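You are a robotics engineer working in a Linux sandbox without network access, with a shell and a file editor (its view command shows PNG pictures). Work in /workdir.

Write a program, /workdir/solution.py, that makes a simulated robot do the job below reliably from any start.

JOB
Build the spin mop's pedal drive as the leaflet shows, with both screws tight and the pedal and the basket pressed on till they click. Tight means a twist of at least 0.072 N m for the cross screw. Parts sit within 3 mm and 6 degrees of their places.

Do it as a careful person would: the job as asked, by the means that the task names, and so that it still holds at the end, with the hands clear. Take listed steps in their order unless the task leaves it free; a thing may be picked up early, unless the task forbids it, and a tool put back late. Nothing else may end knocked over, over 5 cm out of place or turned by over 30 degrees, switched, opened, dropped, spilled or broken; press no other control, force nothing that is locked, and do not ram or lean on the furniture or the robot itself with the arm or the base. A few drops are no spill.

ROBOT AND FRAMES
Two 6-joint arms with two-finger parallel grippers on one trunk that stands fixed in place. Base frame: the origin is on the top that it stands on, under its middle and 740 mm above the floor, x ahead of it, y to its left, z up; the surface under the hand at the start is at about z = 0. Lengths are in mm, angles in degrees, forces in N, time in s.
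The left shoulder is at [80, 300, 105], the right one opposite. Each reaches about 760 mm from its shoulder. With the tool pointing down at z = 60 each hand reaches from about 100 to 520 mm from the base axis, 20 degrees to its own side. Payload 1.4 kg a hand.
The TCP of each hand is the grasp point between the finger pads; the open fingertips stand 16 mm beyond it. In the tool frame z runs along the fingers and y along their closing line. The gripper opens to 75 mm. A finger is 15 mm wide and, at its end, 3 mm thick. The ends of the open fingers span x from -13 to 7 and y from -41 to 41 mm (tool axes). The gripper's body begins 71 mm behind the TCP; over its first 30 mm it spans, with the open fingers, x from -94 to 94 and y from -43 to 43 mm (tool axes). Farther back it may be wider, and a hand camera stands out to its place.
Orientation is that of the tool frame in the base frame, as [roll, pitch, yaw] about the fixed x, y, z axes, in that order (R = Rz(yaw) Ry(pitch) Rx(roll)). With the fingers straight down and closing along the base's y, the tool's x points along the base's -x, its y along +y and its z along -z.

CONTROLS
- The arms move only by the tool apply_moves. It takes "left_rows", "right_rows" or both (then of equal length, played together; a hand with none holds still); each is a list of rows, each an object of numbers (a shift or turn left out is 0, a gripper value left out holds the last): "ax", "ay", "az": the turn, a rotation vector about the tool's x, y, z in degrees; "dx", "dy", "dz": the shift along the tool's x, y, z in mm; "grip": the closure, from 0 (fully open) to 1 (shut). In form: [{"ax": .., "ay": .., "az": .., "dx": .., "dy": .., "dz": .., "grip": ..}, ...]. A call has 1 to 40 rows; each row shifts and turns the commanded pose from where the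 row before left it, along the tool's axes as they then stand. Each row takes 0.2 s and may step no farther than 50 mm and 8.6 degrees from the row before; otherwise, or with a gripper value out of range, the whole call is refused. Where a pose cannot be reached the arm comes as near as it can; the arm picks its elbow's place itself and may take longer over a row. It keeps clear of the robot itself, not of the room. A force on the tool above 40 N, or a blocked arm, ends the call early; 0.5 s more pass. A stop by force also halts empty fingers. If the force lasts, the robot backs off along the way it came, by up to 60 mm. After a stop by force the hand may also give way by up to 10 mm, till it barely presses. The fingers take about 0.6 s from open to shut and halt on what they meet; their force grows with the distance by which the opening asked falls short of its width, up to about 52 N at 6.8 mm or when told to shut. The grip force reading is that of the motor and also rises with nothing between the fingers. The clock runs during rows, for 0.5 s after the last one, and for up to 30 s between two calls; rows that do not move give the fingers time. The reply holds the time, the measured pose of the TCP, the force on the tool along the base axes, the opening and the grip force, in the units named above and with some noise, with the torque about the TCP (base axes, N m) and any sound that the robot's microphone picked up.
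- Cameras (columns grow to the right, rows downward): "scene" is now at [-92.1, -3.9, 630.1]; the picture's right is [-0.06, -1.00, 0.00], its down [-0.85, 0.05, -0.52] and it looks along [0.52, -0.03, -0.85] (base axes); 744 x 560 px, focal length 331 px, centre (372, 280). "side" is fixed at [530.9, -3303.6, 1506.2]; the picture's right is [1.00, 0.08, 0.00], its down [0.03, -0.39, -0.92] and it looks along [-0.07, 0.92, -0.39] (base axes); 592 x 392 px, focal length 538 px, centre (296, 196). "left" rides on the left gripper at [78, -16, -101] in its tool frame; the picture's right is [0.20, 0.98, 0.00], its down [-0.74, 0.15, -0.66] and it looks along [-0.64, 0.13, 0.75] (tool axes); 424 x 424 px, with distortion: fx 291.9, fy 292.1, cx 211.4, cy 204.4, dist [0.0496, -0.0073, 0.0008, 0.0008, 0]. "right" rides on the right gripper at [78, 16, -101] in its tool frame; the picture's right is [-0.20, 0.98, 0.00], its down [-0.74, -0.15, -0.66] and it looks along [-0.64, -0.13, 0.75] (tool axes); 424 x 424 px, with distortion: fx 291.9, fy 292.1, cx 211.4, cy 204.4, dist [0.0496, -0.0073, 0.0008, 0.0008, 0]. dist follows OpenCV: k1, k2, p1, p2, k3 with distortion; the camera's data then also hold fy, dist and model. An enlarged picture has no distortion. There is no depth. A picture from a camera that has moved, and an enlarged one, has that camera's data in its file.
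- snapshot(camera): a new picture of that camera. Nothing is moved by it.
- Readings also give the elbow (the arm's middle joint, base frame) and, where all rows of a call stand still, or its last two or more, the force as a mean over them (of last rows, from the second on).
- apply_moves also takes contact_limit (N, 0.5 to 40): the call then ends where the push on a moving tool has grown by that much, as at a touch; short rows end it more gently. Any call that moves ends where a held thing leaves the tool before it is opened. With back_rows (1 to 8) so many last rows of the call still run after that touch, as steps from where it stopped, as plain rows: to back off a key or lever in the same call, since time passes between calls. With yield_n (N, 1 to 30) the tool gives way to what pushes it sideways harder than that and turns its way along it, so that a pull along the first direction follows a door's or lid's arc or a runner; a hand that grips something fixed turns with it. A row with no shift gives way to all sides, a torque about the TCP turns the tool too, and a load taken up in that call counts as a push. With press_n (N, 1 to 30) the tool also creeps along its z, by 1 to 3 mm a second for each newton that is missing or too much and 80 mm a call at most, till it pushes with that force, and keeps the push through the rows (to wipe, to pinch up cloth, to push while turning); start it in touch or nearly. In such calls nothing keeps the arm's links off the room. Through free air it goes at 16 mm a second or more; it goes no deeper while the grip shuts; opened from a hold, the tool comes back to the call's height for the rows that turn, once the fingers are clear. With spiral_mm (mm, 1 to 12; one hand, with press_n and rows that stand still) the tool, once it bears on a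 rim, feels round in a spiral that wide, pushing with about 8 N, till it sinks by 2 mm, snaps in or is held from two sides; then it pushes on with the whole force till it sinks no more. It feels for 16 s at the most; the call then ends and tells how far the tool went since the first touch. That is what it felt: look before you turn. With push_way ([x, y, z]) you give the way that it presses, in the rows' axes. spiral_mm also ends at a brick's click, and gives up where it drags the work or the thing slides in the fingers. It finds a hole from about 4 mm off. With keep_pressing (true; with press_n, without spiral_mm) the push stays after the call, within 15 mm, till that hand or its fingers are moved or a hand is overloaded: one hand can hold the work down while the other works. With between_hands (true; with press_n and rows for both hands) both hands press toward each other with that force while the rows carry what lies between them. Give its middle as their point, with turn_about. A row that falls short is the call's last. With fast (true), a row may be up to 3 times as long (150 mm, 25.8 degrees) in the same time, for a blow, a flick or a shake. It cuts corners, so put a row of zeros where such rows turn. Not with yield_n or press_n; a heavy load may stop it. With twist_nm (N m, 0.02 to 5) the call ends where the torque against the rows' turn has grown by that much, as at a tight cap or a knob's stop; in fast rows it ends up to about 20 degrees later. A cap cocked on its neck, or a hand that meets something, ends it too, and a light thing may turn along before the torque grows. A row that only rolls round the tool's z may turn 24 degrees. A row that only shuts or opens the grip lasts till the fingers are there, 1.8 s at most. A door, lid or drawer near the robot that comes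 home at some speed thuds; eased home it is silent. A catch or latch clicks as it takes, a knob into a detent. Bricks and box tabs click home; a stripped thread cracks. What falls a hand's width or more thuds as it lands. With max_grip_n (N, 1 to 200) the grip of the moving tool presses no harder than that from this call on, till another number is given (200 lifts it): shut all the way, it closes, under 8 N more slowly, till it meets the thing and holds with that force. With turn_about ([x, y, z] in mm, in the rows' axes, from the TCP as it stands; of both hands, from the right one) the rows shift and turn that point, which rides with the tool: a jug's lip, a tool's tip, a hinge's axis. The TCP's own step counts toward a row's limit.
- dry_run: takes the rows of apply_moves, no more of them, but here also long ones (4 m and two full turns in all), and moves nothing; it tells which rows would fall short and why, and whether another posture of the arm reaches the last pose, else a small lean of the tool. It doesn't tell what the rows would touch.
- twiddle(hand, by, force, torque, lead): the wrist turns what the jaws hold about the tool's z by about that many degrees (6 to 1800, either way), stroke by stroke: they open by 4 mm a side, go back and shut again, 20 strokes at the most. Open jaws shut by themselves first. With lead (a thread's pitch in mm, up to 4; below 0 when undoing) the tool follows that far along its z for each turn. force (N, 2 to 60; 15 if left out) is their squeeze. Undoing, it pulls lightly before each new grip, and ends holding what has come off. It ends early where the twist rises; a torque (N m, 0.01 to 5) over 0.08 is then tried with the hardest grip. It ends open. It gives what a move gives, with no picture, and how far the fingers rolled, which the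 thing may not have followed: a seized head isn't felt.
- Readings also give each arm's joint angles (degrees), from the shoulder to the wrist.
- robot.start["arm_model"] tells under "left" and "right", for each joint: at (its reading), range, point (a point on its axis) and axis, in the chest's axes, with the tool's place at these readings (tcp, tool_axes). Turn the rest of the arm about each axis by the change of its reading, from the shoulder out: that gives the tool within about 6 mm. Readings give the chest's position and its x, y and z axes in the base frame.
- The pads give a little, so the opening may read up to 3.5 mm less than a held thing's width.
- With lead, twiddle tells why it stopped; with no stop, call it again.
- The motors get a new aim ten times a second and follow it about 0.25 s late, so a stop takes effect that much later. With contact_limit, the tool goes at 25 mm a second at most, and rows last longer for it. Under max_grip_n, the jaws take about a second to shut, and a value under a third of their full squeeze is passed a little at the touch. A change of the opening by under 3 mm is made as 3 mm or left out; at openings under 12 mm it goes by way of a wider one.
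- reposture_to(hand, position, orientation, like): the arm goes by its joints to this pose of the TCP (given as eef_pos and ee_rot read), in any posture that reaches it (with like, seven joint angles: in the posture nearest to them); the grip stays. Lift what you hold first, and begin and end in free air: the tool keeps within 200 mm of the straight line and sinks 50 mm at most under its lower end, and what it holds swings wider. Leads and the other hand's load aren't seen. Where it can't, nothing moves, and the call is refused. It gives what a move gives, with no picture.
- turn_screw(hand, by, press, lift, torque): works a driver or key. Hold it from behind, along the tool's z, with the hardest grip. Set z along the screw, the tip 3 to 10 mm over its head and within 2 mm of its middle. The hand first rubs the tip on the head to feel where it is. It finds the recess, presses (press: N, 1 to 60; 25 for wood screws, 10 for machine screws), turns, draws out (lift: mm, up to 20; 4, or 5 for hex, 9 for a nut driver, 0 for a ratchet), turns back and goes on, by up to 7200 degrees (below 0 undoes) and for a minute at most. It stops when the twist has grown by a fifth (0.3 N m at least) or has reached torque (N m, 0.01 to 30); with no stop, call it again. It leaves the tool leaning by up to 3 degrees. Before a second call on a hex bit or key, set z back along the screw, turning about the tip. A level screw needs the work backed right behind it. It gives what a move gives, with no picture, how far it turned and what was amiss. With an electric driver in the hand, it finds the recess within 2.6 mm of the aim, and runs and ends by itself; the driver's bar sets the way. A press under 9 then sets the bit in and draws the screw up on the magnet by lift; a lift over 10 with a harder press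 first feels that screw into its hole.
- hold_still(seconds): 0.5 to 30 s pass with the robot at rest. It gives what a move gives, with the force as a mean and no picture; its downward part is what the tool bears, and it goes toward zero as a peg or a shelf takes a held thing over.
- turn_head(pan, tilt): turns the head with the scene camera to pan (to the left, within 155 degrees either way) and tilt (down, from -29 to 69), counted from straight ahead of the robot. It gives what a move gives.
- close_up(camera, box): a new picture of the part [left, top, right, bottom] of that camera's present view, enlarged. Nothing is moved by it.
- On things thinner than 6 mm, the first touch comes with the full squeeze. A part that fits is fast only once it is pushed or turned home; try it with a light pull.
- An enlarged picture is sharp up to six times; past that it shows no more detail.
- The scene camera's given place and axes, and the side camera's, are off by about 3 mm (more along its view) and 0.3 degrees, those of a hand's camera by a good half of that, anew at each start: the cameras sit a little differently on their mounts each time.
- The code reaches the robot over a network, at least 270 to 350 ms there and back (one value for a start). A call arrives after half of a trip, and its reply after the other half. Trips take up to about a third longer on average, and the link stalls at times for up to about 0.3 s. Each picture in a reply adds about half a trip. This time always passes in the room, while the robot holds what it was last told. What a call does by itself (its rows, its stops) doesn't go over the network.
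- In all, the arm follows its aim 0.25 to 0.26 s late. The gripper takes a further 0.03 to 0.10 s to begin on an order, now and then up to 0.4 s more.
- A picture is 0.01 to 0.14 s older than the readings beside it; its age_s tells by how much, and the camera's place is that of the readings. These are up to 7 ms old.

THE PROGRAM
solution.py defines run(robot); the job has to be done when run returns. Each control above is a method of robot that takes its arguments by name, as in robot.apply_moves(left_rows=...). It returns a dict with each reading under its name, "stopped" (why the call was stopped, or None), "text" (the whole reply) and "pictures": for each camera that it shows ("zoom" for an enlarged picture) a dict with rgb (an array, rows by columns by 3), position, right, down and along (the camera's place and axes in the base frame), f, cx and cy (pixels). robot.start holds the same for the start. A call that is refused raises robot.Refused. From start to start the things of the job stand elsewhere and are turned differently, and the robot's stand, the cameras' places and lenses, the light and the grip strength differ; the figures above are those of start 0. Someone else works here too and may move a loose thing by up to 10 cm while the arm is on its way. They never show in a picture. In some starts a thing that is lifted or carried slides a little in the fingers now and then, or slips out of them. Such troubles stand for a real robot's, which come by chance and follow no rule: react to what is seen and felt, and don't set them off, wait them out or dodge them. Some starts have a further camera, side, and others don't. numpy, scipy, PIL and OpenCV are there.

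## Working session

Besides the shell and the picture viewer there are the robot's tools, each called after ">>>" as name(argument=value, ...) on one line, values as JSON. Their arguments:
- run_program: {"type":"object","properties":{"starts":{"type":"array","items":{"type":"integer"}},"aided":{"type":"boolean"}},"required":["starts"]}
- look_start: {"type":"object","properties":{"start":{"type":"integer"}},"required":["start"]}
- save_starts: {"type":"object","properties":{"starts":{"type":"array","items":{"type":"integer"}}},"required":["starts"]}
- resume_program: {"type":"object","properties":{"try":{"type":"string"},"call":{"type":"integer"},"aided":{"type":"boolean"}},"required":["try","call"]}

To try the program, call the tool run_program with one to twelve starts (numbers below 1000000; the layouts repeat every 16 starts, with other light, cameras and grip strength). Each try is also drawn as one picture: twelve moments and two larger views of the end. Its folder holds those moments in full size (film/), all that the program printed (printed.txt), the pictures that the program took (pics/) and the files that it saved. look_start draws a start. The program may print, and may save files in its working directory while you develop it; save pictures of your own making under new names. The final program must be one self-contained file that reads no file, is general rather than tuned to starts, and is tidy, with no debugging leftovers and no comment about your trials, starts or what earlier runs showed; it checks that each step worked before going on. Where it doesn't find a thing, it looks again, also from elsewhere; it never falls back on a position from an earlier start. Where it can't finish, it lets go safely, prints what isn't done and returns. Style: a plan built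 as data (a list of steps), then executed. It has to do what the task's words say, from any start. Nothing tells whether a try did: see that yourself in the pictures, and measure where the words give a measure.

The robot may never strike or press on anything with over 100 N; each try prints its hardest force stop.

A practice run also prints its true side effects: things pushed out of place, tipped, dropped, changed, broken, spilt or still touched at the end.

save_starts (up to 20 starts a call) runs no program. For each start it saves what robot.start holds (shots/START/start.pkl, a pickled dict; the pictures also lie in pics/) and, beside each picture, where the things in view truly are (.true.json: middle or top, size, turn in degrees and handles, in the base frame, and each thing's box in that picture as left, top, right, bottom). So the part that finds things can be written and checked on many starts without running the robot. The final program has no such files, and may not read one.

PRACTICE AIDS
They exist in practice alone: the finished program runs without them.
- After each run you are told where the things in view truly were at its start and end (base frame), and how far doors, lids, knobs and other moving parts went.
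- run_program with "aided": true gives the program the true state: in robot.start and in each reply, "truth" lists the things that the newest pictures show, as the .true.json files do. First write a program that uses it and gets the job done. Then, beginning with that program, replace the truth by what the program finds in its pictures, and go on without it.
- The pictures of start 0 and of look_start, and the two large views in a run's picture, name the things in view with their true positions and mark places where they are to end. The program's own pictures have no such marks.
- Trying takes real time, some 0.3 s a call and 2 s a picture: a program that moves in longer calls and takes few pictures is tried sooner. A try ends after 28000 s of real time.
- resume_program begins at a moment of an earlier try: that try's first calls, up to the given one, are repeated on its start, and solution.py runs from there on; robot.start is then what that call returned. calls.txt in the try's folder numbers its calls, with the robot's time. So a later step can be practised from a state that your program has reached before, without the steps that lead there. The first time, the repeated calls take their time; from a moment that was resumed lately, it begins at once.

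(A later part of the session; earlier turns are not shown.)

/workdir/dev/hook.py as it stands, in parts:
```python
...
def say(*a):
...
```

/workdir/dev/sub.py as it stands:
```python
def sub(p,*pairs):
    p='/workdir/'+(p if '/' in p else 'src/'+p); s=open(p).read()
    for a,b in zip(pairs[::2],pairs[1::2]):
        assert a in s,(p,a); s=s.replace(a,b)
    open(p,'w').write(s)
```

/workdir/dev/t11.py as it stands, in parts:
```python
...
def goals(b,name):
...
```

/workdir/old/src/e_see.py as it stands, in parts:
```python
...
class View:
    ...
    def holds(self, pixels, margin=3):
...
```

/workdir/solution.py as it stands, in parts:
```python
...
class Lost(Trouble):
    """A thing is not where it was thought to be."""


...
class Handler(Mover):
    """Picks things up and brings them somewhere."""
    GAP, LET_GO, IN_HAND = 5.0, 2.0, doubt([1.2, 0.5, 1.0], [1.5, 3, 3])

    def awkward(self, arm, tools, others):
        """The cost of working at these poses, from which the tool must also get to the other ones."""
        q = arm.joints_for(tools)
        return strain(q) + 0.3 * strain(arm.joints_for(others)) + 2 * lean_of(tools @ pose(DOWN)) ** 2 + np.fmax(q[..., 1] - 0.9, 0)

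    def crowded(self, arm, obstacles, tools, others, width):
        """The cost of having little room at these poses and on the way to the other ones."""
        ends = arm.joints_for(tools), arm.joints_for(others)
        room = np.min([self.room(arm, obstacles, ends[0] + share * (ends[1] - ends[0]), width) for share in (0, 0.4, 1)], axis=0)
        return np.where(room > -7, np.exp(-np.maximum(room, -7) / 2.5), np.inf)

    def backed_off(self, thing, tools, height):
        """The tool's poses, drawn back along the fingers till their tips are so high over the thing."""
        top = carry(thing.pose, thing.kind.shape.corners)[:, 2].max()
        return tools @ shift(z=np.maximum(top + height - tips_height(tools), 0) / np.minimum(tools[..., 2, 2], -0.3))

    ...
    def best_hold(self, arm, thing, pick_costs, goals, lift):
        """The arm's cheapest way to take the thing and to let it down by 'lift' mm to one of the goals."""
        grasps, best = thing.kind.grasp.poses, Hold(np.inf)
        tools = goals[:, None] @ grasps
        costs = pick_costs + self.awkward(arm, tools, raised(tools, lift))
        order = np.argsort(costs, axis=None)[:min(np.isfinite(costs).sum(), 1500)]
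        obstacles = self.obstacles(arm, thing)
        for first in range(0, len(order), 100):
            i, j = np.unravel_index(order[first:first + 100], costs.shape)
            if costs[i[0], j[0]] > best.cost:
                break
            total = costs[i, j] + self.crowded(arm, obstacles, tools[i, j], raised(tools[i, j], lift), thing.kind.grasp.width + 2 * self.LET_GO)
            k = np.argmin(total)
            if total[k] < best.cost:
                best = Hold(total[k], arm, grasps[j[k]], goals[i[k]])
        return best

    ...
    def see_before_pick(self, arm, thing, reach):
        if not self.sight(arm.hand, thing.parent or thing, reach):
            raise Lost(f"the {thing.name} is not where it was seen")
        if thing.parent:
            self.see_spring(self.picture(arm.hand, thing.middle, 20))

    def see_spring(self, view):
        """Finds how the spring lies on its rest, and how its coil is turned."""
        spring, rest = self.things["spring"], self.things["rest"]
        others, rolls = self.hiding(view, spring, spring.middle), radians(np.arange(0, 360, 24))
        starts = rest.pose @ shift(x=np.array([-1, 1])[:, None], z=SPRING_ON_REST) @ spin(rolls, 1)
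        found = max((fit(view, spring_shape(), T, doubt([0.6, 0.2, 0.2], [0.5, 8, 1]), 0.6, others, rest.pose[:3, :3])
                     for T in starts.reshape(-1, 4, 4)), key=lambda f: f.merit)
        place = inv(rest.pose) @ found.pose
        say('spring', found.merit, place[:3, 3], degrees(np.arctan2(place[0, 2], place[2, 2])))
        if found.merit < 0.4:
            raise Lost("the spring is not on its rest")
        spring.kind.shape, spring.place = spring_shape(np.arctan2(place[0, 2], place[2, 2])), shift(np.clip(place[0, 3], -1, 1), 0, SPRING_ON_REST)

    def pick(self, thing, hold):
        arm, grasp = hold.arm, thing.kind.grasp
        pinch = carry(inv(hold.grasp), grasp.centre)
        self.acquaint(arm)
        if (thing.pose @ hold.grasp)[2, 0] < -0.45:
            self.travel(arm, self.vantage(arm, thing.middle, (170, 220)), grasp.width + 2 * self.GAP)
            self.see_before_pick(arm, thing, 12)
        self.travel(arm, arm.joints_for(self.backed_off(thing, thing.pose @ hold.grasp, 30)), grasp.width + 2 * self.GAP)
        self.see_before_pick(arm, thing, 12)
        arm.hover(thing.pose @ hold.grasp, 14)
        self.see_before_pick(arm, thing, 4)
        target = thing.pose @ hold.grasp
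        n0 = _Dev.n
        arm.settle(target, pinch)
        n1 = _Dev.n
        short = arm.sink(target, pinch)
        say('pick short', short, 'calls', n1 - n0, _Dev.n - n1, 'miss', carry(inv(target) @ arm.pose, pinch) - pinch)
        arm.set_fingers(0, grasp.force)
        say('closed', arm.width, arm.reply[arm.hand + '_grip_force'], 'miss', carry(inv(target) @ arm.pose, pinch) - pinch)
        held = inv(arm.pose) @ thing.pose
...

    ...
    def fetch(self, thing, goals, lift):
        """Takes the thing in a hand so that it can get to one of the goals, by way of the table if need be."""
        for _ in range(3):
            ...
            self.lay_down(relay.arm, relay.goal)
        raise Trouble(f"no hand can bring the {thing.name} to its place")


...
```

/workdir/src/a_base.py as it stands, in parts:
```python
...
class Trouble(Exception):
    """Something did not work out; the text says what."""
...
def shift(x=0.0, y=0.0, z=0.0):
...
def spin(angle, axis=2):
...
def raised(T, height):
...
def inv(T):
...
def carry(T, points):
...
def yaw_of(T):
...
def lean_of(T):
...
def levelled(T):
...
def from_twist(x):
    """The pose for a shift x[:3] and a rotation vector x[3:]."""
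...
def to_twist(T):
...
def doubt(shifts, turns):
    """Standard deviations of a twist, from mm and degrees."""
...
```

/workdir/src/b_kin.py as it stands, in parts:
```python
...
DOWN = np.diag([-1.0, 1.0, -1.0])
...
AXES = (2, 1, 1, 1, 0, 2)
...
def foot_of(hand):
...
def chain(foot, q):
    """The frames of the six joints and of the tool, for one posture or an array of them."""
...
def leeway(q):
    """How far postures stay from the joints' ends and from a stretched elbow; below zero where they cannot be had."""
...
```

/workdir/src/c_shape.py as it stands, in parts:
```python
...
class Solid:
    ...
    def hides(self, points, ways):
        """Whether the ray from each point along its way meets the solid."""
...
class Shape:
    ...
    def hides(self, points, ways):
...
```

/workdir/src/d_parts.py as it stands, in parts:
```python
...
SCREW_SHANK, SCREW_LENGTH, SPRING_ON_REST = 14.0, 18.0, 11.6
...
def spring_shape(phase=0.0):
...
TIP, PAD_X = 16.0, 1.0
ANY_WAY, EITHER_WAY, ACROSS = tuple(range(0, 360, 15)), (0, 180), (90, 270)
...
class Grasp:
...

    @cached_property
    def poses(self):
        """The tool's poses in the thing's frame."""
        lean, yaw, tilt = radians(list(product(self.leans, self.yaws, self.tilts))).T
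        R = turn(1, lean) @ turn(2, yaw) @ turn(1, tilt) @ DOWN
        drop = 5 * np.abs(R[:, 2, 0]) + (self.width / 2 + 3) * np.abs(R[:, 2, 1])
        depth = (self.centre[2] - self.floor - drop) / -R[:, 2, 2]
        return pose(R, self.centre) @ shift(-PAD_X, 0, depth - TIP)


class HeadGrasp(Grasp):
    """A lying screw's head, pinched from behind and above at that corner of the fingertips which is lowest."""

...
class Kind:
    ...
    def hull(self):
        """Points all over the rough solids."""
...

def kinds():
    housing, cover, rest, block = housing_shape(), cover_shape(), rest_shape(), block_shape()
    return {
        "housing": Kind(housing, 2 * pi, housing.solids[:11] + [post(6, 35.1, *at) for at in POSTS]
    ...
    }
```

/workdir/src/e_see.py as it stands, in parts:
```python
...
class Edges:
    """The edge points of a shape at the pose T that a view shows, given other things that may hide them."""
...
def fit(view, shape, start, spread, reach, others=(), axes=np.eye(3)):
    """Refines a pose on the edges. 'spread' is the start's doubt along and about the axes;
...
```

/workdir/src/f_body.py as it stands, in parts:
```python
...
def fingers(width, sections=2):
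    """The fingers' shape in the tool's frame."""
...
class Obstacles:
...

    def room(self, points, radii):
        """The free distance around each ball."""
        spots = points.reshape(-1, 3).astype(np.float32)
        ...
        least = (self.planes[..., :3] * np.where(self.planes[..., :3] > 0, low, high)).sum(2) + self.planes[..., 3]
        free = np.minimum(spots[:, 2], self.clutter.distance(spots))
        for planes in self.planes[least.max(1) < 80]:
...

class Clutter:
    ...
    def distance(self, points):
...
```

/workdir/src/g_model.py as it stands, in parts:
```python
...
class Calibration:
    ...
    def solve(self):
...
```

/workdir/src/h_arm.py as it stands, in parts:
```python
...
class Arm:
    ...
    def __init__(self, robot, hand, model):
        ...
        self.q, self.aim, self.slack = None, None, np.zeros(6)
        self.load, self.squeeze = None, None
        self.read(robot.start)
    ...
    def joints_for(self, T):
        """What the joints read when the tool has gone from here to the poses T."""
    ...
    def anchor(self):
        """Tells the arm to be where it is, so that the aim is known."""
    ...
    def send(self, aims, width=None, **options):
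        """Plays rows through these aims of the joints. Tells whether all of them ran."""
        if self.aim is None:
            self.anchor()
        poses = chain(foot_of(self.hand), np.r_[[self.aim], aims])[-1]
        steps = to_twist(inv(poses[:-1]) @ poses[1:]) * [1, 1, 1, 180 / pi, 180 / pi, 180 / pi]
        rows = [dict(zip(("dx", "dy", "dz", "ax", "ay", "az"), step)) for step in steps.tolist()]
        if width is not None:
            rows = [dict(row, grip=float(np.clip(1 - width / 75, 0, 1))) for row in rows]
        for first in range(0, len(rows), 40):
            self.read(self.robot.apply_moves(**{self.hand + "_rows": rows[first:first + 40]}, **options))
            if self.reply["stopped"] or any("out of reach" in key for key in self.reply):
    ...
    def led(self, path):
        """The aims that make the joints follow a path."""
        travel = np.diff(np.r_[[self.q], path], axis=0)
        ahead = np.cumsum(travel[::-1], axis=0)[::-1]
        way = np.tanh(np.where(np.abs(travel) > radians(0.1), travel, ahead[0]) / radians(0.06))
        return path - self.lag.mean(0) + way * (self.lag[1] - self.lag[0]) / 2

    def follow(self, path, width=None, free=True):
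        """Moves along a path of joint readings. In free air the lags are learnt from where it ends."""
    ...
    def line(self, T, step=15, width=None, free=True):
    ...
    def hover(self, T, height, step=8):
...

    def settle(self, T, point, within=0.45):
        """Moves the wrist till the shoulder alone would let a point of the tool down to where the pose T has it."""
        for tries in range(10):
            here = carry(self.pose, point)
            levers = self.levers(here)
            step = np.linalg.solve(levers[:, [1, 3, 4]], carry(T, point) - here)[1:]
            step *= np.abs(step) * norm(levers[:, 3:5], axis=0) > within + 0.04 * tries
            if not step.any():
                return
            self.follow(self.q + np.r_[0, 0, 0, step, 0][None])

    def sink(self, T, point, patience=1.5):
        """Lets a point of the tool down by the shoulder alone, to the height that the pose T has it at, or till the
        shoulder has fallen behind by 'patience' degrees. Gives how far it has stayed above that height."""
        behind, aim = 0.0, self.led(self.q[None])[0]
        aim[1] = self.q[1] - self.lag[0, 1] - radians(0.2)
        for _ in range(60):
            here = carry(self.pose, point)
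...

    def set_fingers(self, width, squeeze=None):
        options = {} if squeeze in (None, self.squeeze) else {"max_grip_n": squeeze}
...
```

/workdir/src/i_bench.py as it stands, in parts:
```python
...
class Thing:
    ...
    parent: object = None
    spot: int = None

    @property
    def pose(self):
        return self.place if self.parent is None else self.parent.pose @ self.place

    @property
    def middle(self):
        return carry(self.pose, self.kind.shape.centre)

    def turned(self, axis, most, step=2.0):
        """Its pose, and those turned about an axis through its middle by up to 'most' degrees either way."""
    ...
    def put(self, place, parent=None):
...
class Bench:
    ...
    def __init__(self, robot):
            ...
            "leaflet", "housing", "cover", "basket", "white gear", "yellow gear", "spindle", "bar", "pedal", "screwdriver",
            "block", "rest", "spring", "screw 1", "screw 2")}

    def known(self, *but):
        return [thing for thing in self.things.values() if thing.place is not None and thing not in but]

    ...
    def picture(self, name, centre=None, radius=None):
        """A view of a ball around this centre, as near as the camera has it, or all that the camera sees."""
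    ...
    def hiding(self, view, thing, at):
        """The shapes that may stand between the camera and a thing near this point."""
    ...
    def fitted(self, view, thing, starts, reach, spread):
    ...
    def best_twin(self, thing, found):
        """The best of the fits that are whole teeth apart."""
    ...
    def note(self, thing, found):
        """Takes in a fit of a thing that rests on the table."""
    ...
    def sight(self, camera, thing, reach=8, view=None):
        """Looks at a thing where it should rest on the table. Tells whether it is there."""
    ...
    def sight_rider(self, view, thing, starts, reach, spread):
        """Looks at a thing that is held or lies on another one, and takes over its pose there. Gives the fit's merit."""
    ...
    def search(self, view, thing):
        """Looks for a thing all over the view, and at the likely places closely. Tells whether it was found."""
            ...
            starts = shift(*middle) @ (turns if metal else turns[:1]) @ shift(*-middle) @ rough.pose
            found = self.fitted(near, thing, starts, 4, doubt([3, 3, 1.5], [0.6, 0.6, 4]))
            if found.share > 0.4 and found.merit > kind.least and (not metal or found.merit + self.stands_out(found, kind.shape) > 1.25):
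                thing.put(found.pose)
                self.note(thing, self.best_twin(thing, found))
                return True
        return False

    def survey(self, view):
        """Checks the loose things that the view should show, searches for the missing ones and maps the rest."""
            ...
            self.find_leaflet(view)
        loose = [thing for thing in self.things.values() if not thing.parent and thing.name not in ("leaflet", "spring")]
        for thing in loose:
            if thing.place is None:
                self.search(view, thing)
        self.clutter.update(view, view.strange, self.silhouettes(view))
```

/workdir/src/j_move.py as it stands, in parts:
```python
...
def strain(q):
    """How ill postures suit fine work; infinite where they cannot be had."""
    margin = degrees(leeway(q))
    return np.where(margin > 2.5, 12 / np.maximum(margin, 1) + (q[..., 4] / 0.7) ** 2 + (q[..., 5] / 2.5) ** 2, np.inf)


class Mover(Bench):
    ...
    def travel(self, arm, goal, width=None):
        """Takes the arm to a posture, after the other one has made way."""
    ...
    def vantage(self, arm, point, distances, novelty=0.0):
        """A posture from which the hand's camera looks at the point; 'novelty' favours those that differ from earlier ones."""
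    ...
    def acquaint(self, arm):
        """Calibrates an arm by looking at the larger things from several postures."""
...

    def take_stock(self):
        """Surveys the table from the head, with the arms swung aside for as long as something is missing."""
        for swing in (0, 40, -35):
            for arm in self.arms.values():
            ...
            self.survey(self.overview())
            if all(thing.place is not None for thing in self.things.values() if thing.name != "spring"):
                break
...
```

```bash
cd /workdir/dev && python - <<'E'
from sub import sub
sub('h_arm.py','self.load, self.squeeze = None, None','self.load, self.grasp, self.squeeze = None, None, None',
'''        if self.aim is None:
            self.anchor()
        poses = chain(foot_of(self.hand), np.r_[[self.aim], aims])[-1]
        steps = to_twist(inv(poses[:-1]) @ poses[1:]) * [1, 1, 1, 180 / pi, 180 / pi, 180 / pi]
        rows = [dict(zip(("dx", "dy", "dz", "ax", "ay", "az"), step)) for step in steps.tolist()]
''','''        if self.aim is None:
            self.anchor()
        poses = chain(foot_of(self.hand), np.r_[[self.aim], aims])[-1]
        steps = to_twist(inv(poses[:-1]) @ poses[1:]) * [1, 1, 1, 180 / pi, 180 / pi, 180 / pi]
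        long = np.flatnonzero((norm(steps[:, :3], axis=1) > 49.5) | (norm(steps[:, 3:], axis=1) > 8.5))
        if len(long):
            return self.send(np.insert(aims, long, (np.r_[[self.aim], aims][long] + aims[long]) / 2, axis=0), width, **options)
        rows = [dict(zip(("dx", "dy", "dz", "ax", "ay", "az"), step)) for step in steps.tolist()]
''',
'''        """The aims that make the joints follow a path."""
''','''        """The aims that make the joints follow a path; a joint that is to stay keeps its aim."""
''',
'''        return path - self.lag.mean(0) + way * (self.lag[1] - self.lag[0]) / 2
''','''        aims = path - self.lag.mean(0) + way * (self.lag[1] - self.lag[0]) / 2
        return aims if self.aim is None else np.where(travel.any(0), aims, self.aim)

    def relax(self):
        """Stops pushing, by aiming each joint at where it is."""
        self.send(self.q[None] - self.lag.mean(0))
''',
'''    def settle(self, T, point, within=0.45):
        """Moves the wrist till the shoulder alone would let a point of the tool down to where the pose T has it."""
        for tries in range(10):
            here = carry(self.pose, point)
            levers = self.levers(here)
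            step = np.linalg.solve(levers[:, [1, 3, 4]], carry(T, point) - here)[1:]
            step *= np.abs(step) * norm(levers[:, 3:5], axis=0) > within + 0.04 * tries
            if not step.any():
                return
            self.follow(self.q + np.r_[0, 0, 0, step, 0][None])
''','''    def settle(self, T, point, radius=0.0, within=0.45):
        """Moves the wrist till the shoulder alone would let a point of the tool down to where the pose T has it,
        turned about the vertical so well that it matters no more at this radius."""
        for tries in range(10):
            here = carry(self.pose, point)
            levers = np.r_[self.levers(here), [[radius * F[2, axis] for F, axis in zip(self.frames, AXES)]]]
            miss = np.r_[carry(T, point) - here, radius * yaw_of(T @ inv(self.pose))]
            joints = [1, 3, 4, 5] if abs(levers[3, 5]) > 20 else [1, 3, 4]
            step = np.zeros(6)
            step[joints] = np.linalg.solve(levers[:len(joints), joints], miss[:len(joints)])
            step *= (np.abs(step) * norm(levers, axis=0) > within + 0.04 * tries) & (np.arange(6) > 2)
            if not step.any():
                return
            self.follow(self.q + step[None])
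''',
'''        behind, aim = 0.0, self.led(self.q[None])[0]
        aim[1] = self.q[1] - self.lag[0, 1] - radians(0.2)
''','''        behind, aim = 0.0, self.led(self.q[None])[0]
        aim[1] = max(aim[1], self.q[1] - self.lag[0, 1] - radians(0.2)) if self.aim is None else self.q[1] - self.lag[0, 1] - radians(0.2)
'''.replace('max(aim[1], self.q[1] - self.lag[0, 1] - radians(0.2)) if self.aim is None else ',''),
'''    def set_fingers(self, width, squeeze=None):''','''    def rise(self, height):
        """Lifts the tool by the shoulder alone."""
        self.follow(self.q - np.outer([0.3, 0.6, 1], np.eye(6)[1] * height / norm(self.levers(self.pose[:3, 3])[:, 1])))

    @property
    def grips(self):
        """Whether the shut fingers stand as far apart as they should on the thing."""
        return -3.6 < self.width - self.grasp.width < 1.5

    def set_fingers(self, width, squeeze=None):''')
sub('i_bench.py','''    spot: int = None

    @property
    def pose''','''    spot: int = None
    tried: list = field(default_factory=list)

    @property
    def root(self):
        """The thing that bears it, or it itself."""
        return self.parent.root if isinstance(self.parent, Thing) else self

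    @property
    def pose''',
'if thing.place is not None and thing not in but]','if thing.place is not None and thing.root.place is not None and thing not in but]',
'''        loose = [thing for thing in self.things.values() if not thing.parent and thing.name not in ("leaflet", "spring")]
        for thing in loose:
            if thing.place is None:
                self.search(view, thing)
''','''        loose = [thing for thing in self.things.values() if not thing.parent and thing.name != "leaflet"]
        for thing in loose:
            if thing.place is not None and self.has_gone(view, thing):
                thing.put(None)
        for thing in loose:
            if thing.place is None:
                self.search(view, thing)
''',
'''    def survey(self, view):''','''    def has_gone(self, view, thing):
        """Whether the thing's place is in plain view, and it is not there."""
        shown = Edges(view, thing.kind.shape, thing.pose, self.hiding(view, thing, thing.middle)).share
        return shown > 0.35 and not self.sight(view.camera, thing, 6)

    def survey(self, view):''',
'''"block", "rest", "spring", "screw 1", "screw 2")}
''','''"block", "rest", "spring", "screw 1", "screw 2")}
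        self.things["spring"].put(shift(z=SPRING_ON_REST), self.things["rest"])
''',
'''            found = self.fitted(near, thing, starts, 4, doubt([3, 3, 1.5], [0.6, 0.6, 4]))
''','''            thing.put(rough.pose)
            found = self.fitted(near, thing, starts, 4, doubt([3, 3, 1.5], [0.6, 0.6, 4]))
''','''                self.note(thing, self.best_twin(thing, found))
                return True
''','''                self.note(thing, self.best_twin(thing, found))
                return True
            thing.put(None)
''')
sub('j_move.py','''    margin = degrees(leeway(q))
    return np.where(margin > 2.5, 12 / np.maximum(margin, 1) + (q[..., 4] / 0.7) ** 2 + (q[..., 5] / 2.5) ** 2, np.inf)
''','''    margin, cramped = degrees(leeway(q)), np.maximum(-q[..., 1] - 0.1, 0) * 4
    return np.where(margin > 2.5, 12 / np.maximum(margin, 1) + (q[..., 4] / 0.7) ** 2 + (q[..., 5] / 2.5) ** 2 + cramped ** 2, np.inf)
''',
'''    def take_stock(self):
        """Surveys the table from the head, with the arms swung aside for as long as something is missing."""
''','''    def take_stock(self, wanted):
        """Surveys the table from the head, with the arms swung aside for as long as a wanted thing is missing."""
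''','if all(thing.place is not None for thing in self.things.values() if thing.name != "spring"):','if all(thing.root.place is not None for thing in wanted):')
E
cat > ../src/k_hand.py <<'E'
# ---------------------------------------------------------------- choosing how to hold a thing

@dataclass
class Hold:
    """A way to move a thing: the arm, the grasp, the tool's pose in the thing's frame and the thing's pose at the end."""
    cost: float
    arm: Arm = None
    grasp: Grasp = None
    tool: np.ndarray = None
    goal: np.ndarray = None


def cheapest(holds):
    return min(holds, key=lambda hold: hold.cost, default=Hold(np.inf))


def backed_off(thing, tools, height):
    """The tool's poses, drawn back along the fingers till their tips are so high over the thing."""
    top = carry(thing.pose, thing.kind.shape.corners)[:, 2].max()
    return tools @ shift(z=np.maximum(top + height - carry(tools, [PAD_X, 0, TIP])[..., 2], 0) / np.minimum(tools[..., 2, 2], -0.3))


def awkward(arm, tools, others):
    """The cost of working at these poses, from which the tool must also get to the other ones."""
    q = arm.joints_for(tools)
    return strain(q) + 0.3 * strain(arm.joints_for(others)) + 2 * lean_of(tools @ pose(DOWN)) ** 2 + np.fmax(q[..., 1] - 0.9, 0)


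class Chooser(Mover):
    """Weighs the ways in which the hands could take a thing and set it down."""
    GAP, LET_GO, DETOUR = 5.0, 2.0, 4.0

    def crowded(self, arm, obstacles, tools, others, width):
        """The cost of having little room at these poses and on the way to the other ones."""
        ends = arm.joints_for(tools), arm.joints_for(others)
        room = np.min([self.room(arm, obstacles, ends[0] + share * (ends[1] - ends[0]), width) for share in (0, 0.4, 1)], axis=0)
        return np.where(room > -7, np.exp(-np.maximum(room, -7) / 2.5), np.inf)

    def pick_costs(self, arm, thing, grasp):
        """The cost of each of the grasp's poses; those near one that has failed cost more."""
        tools = thing.pose @ grasp.poses
        looks = backed_off(thing, tools, 30)
        costs = awkward(arm, tools, looks)
        can = np.isfinite(costs)
        if can.any():
            costs[can] += self.crowded(arm, self.obstacles(arm, thing), tools[can], looks[can], grasp.width + 2 * self.GAP)
        for hand, tool in thing.tried:
            costs += 3 * (hand == arm.hand) * np.exp(-(norm(to_twist(inv(tool) @ tools)[:, 3:], axis=1) / 0.6) ** 2)
        return costs

    def best_hold(self, arm, thing, grasp, pick_costs, goals, lift):
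        """The arm's cheapest way to take the thing and to let it down by 'lift' mm to one of the goals."""
        can, best = np.flatnonzero(np.isfinite(pick_costs)), Hold(np.inf)
        tools = goals[:, None] @ grasp.poses[can]
        costs = pick_costs[can] + awkward(arm, tools, raised(tools, lift))
        order = np.argsort(costs, axis=None)[:min(np.isfinite(costs).sum(), 1500)]
        obstacles = self.obstacles(arm, thing)
        for first in range(0, len(order), 100):
            i, j = np.unravel_index(order[first:first + 100], costs.shape)
            if costs[i[0], j[0]] > best.cost:
                break
            total = costs[i, j] + self.crowded(arm, obstacles, tools[i, j], raised(tools[i, j], lift), grasp.width + 2 * self.LET_GO)
            k = np.argmin(total)
            if total[k] < best.cost:
                best = Hold(total[k], arm, grasp, grasp.poses[can[j[k]]], goals[i[k]])
        return best

    def choose_hold(self, thing, goals, lift, grasp):
        return cheapest(self.best_hold(arm, thing, grasp, self.pick_costs(arm, thing, grasp), goals, lift) for arm in self.arms.values())

    def free_spots(self, thing, turns):
        """Poses in which the thing could lie on the table clear of all else, and the room that it would have there."""
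        cell, corner = 5.0, np.array([-100.0, -700.0])
        grid = np.dstack([np.dstack(np.indices((180, 280))) * cell + corner, np.full((180, 280), 20.0)])
        rooms = self.obstacles(self.arms["left"], thing).room(grid, 0, over_table=False)
        lying = pose(at=-carry(thing.kind.lie, thing.kind.shape.centre) * [1, 1, 0]) @ thing.kind.lie
        x, y = (axis.ravel() for axis in np.mgrid[140:480:20, -440:441:20])
        spots = (shift(x, y)[:, None] @ spin(np.linspace(0, 2 * pi, turns, endpoint=False)) @ lying).reshape(-1, 4, 4)
        i, j = np.moveaxis(((carry(spots, thing.kind.footprint)[..., :2] - corner) / cell).round().astype(int), -1, 0)
        room = rooms[i, j].min(1)
        return spots[room > 22], room[room > 22]

    def choose_relay(self, thing, goals, lift, last):
        """The best hold for laying the thing down on the table somewhere, from where the grasp 'last' takes it to a goal."""
        spots, room = self.free_spots(thing, 4 if last.yaws is ANY_WAY else 18)
        some = self.dice.permutation(len(spots))[:1200]
        spots, room, start = spots[some], room[some], (thing.place, thing.parent, thing.spot)
        picks = {(arm, grasp): self.pick_costs(arm, thing, grasp) for arm in self.arms.values() for grasp in thing.kind.grasps}

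        def costs_at_spots(arm, grasp, before):
            few = np.argsort(before)[:24]
            tools = spots[:, None] @ grasp.poses[few]
            return (awkward(arm, tools, raised(tools, 40)) + before[few]).min(1)

        ends = goals[:, None] @ last.poses
        costs = np.min([costs_at_spots(*way, before) for way, before in picks.items()], axis=0) + np.exp(2 - room / 15)
        costs += np.min([costs_at_spots(arm, last, awkward(arm, ends, raised(ends, lift)).min(0)) for arm in self.arms.values()], axis=0)
        holds, tried, thing.tried = [], thing.tried, []
        for spot in spots[np.argsort(costs)[:min(20, np.isfinite(costs).sum())]]:
            holds.append(cheapest(self.best_hold(arm, thing, grasp, before, spot[None], 40) for (arm, grasp), before in picks.items()))
            thing.put(spot)
            holds[-1].cost += self.choose_hold(thing, goals, lift, last).cost + self.DETOUR
            thing.place, thing.parent, thing.spot = start
        thing.tried = tried
        return cheapest(holds)
E
cat > ../src/l_hand.py <<'E'
# ---------------------------------------------------------------- taking and setting down

class Lost(Trouble):
    """A thing is not where it was thought to be."""

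    def __init__(self, thing):
        super().__init__(f"the {thing.name} is not where it was seen")
        self.thing = thing


class Handler(Chooser):
    """Picks things up and brings them somewhere."""
    IN_HAND, ASTRAY = doubt([1.2, 0.5, 1.0], [1.5, 3, 3]), doubt([2, 2, 2], 4)

    def see(self, arm, thing, reach):
        if not self.sight(arm.hand, thing, reach) and not self.sight(arm.hand, thing, 2 * reach + 6):
            raise Lost(thing)

    def see_spring(self, view):
        """Finds how the spring lies on its rest, and how its coil is turned."""
        spring, rest = self.things["spring"], self.things["rest"]
        others, rolls = self.hiding(view, spring, spring.middle), radians(np.arange(0, 360, 24))
        starts = rest.pose @ shift(x=np.array([-1, 1])[:, None], z=SPRING_ON_REST) @ spin(rolls, 1)
        found = max((fit(view, spring_shape(), T, doubt([0.6, 0.2, 0.2], [0.5, 8, 1]), 0.6, others, rest.pose[:3, :3])
                     for T in starts.reshape(-1, 4, 4)), key=lambda f: f.merit)
        place = inv(rest.pose) @ found.pose
        say('spring', found.merit, place[:3, 3], degrees(np.arctan2(place[0, 2], place[2, 2])))
        if found.merit < 0.4:
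            raise Lost(spring)
        spring.kind.shape, spring.place = spring_shape(np.arctan2(place[0, 2], place[2, 2])), shift(np.clip(place[0, 3], -1, 1), 0, SPRING_ON_REST)

    def see_before_pick(self, arm, thing, reach):
        self.see(arm, thing.root, reach)
        if thing.parent:
            view = self.picture(arm.hand, thing.middle, thing.kind.shape.radius + 6)
            if thing.parent.name == "rest":
                self.see_spring(view)
            elif self.sight_rider(view, thing, [thing.pose], 3, self.ASTRAY) < self.GOOD:
                raise Lost(thing)

    def see_load(self, arm):
        """Finds how the load sits in the fingers."""
        thing = arm.load
        for reach, spread in ((3, self.IN_HAND), (10, 4 * self.IN_HAND)):
            view = self.picture(arm.hand, thing.middle, thing.kind.shape.radius + reach + 3)
            if arm.grips and self.sight_rider(view, thing, [thing.pose], reach, spread) > self.GOOD:
                return
        if not arm.grips:
            raise Trouble(f"the {thing.name} has slipped from the fingers")

    def reach_for(self, thing, hold):
        """Brings the open fingers around the thing. Fingertips that are to be near the table feel their way down to it."""
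        arm, grasp = hold.arm, hold.grasp
        pinch, width = carry(inv(hold.tool), grasp.centre), grasp.width + 2 * self.GAP
        self.acquaint(arm)
        thing.tried.append((arm.hand, thing.pose @ hold.tool))
        if (thing.pose @ hold.tool)[2, 0] < -0.45:
            self.travel(arm, self.vantage(arm, thing.middle, (170, 220)), width)
            self.see_before_pick(arm, thing, 12)
        self.travel(arm, arm.joints_for(backed_off(thing, thing.pose @ hold.tool, 30)), width)
        self.see_before_pick(arm, thing, 12)
        arm.hover(thing.pose @ hold.tool, 14)
        self.see_before_pick(arm, thing, 4)
        target = thing.pose @ hold.tool
        arm.settle(target, pinch, within=0.6)
        short = arm.sink(raised(target, -6), pinch, 1.0) - 6 if isinstance(grasp, HeadGrasp) else arm.sink(target, pinch)
        say('pick short', short, 'miss', carry(inv(target) @ arm.pose, pinch) - pinch)

    def pick(self, thing, hold):
        arm, grasp = hold.arm, hold.grasp
        self.reach_for(thing, hold)
        arm.grasp = grasp
        arm.set_fingers(0, grasp.force)
        say('closed', arm.width)
        if not arm.grips:
            self.withdraw(arm, thing, self.GAP)
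            raise Trouble(f"the fingers missed the {thing.name}")
        held = inv(arm.pose) @ thing.pose
        twist = to_twist(held @ hold.tool)[3:] * [0, 1, 0]
        arm.load = thing
        thing.put(pose(at=carry(held, grasp.centre) * [1, 0, 1]) @ from_twist(np.r_[0, 0, 0, twist])
                  @ pose(at=-carry(inv(hold.tool), grasp.centre)) @ inv(hold.tool), arm)
        arm.line(raised(arm.pose, 25), 8)
        self.see_load(arm)

    def withdraw(self, arm, thing, gap):
        arm.relax()
        arm.set_fingers(arm.grasp.width + 2 * gap)
        arm.rise(12)
        arm.line(backed_off(thing, arm.pose, 25), 6)

    def let_go(self, arm, parent):
        thing, arm.load = arm.load, None
        thing.put(inv(parent.pose) @ thing.pose if parent else levelled(thing.pose @ inv(thing.kind.lie)) @ thing.kind.lie, parent)
        self.withdraw(arm, thing, self.LET_GO)

    def lay_down(self, arm, place):
        thing = arm.load
        self.travel(arm, arm.joints_for(raised(place, 40) @ inv(thing.place)))
        self.see_load(arm)
        arm.hover(place @ inv(thing.place), 9)
        arm.sink(raised(place, -3) @ inv(thing.place), thing.place[:3, 3], 1.0)
        self.let_go(arm, None)
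        thing.tried.clear()
        self.see(arm, thing, 8)

    def put_aside(self, arm):
        """Lays the load on the handiest free place of the table."""
        thing = arm.load
        spots, room = self.free_spots(thing, 18)
        tools = spots @ inv(thing.place)
        costs = awkward(arm, tools, raised(tools, 40)) + np.exp(2 - room / 15) + norm(spots[:, :3, 3] - thing.middle, axis=1) / 300
        few = np.argsort(costs)[:min(200, np.isfinite(costs).sum())]
        if not len(few):
            raise Trouble(f"there is no room to lay the {thing.name} down")
        costs = costs[few] + self.crowded(arm, self.obstacles(arm), tools[few], raised(tools[few], 40), arm.width + 2 * self.LET_GO)
        tried = list(thing.tried)
        self.lay_down(arm, spots[few[np.argmin(costs)]])
        thing.tried = tried

    def fetch(self, thing, goals, lift, grasp):
        """Takes the thing in a hand so that it can get to one of the goals, by way of the table if need be."""
        for _ in range(3):
            hold = self.choose_hold(thing, goals, lift, grasp)
            relay = self.choose_relay(thing, goals, lift, grasp) if hold.cost > 9 and thing.name != "spring" else Hold(np.inf)
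            say(thing.name, 'direct', hold.cost, 'relay', relay.cost)
            if hold.cost < relay.cost:
                self.pick(thing, hold)
                return hold
            if relay.arm is None:
                break
            self.pick(thing, relay)
            self.lay_down(relay.arm, relay.goal)
        raise Trouble(f"no hand can bring the {thing.name} to its place")
E
python - <<'E'
from sub import sub
sub('f_body.py','''    def room(self, points, radii):
        """The free distance around each ball."""''','''    def room(self, points, radii, over_table=True):
        """The free distance around each ball."""''','free = np.minimum(spots[:, 2], self.clutter.distance(spots))','free = np.minimum(spots[:, 2] if over_table else 80, self.clutter.distance(spots))')
sub('d_parts.py','''

def kinds():''','''
    @cached_property
    def footprint(self):
        """Points all over the ground that it takes as it lies."""
        corners = carry(self.lie, self.hull)
        grid = np.mgrid[-120:121:12.0, -120:121:12.0, 0:1].reshape(3, -1).T
        under = carry(inv(self.lie), grid)
        below = np.any([solid.hides(under, np.tile(self.lie[2, :3], (len(under), 1))) for solid in self.blocks], axis=0)
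        return np.r_[under[below], self.hull[cv2.convexHull(corners[:, :2].astype(np.float32), returnPoints=False)[:, 0]]]


def kinds():''')
E
python - <<'E'
from lib import *
for k,v in kinds().items():
    if v.grasps: print(k,len(v.footprint),end='; ')
E
```

```text
housing 121; cover 109; basket 104; white gear 45; yellow gear 37; spindle 17; bar 13; pedal 19; spring 7; screw 15; 
```

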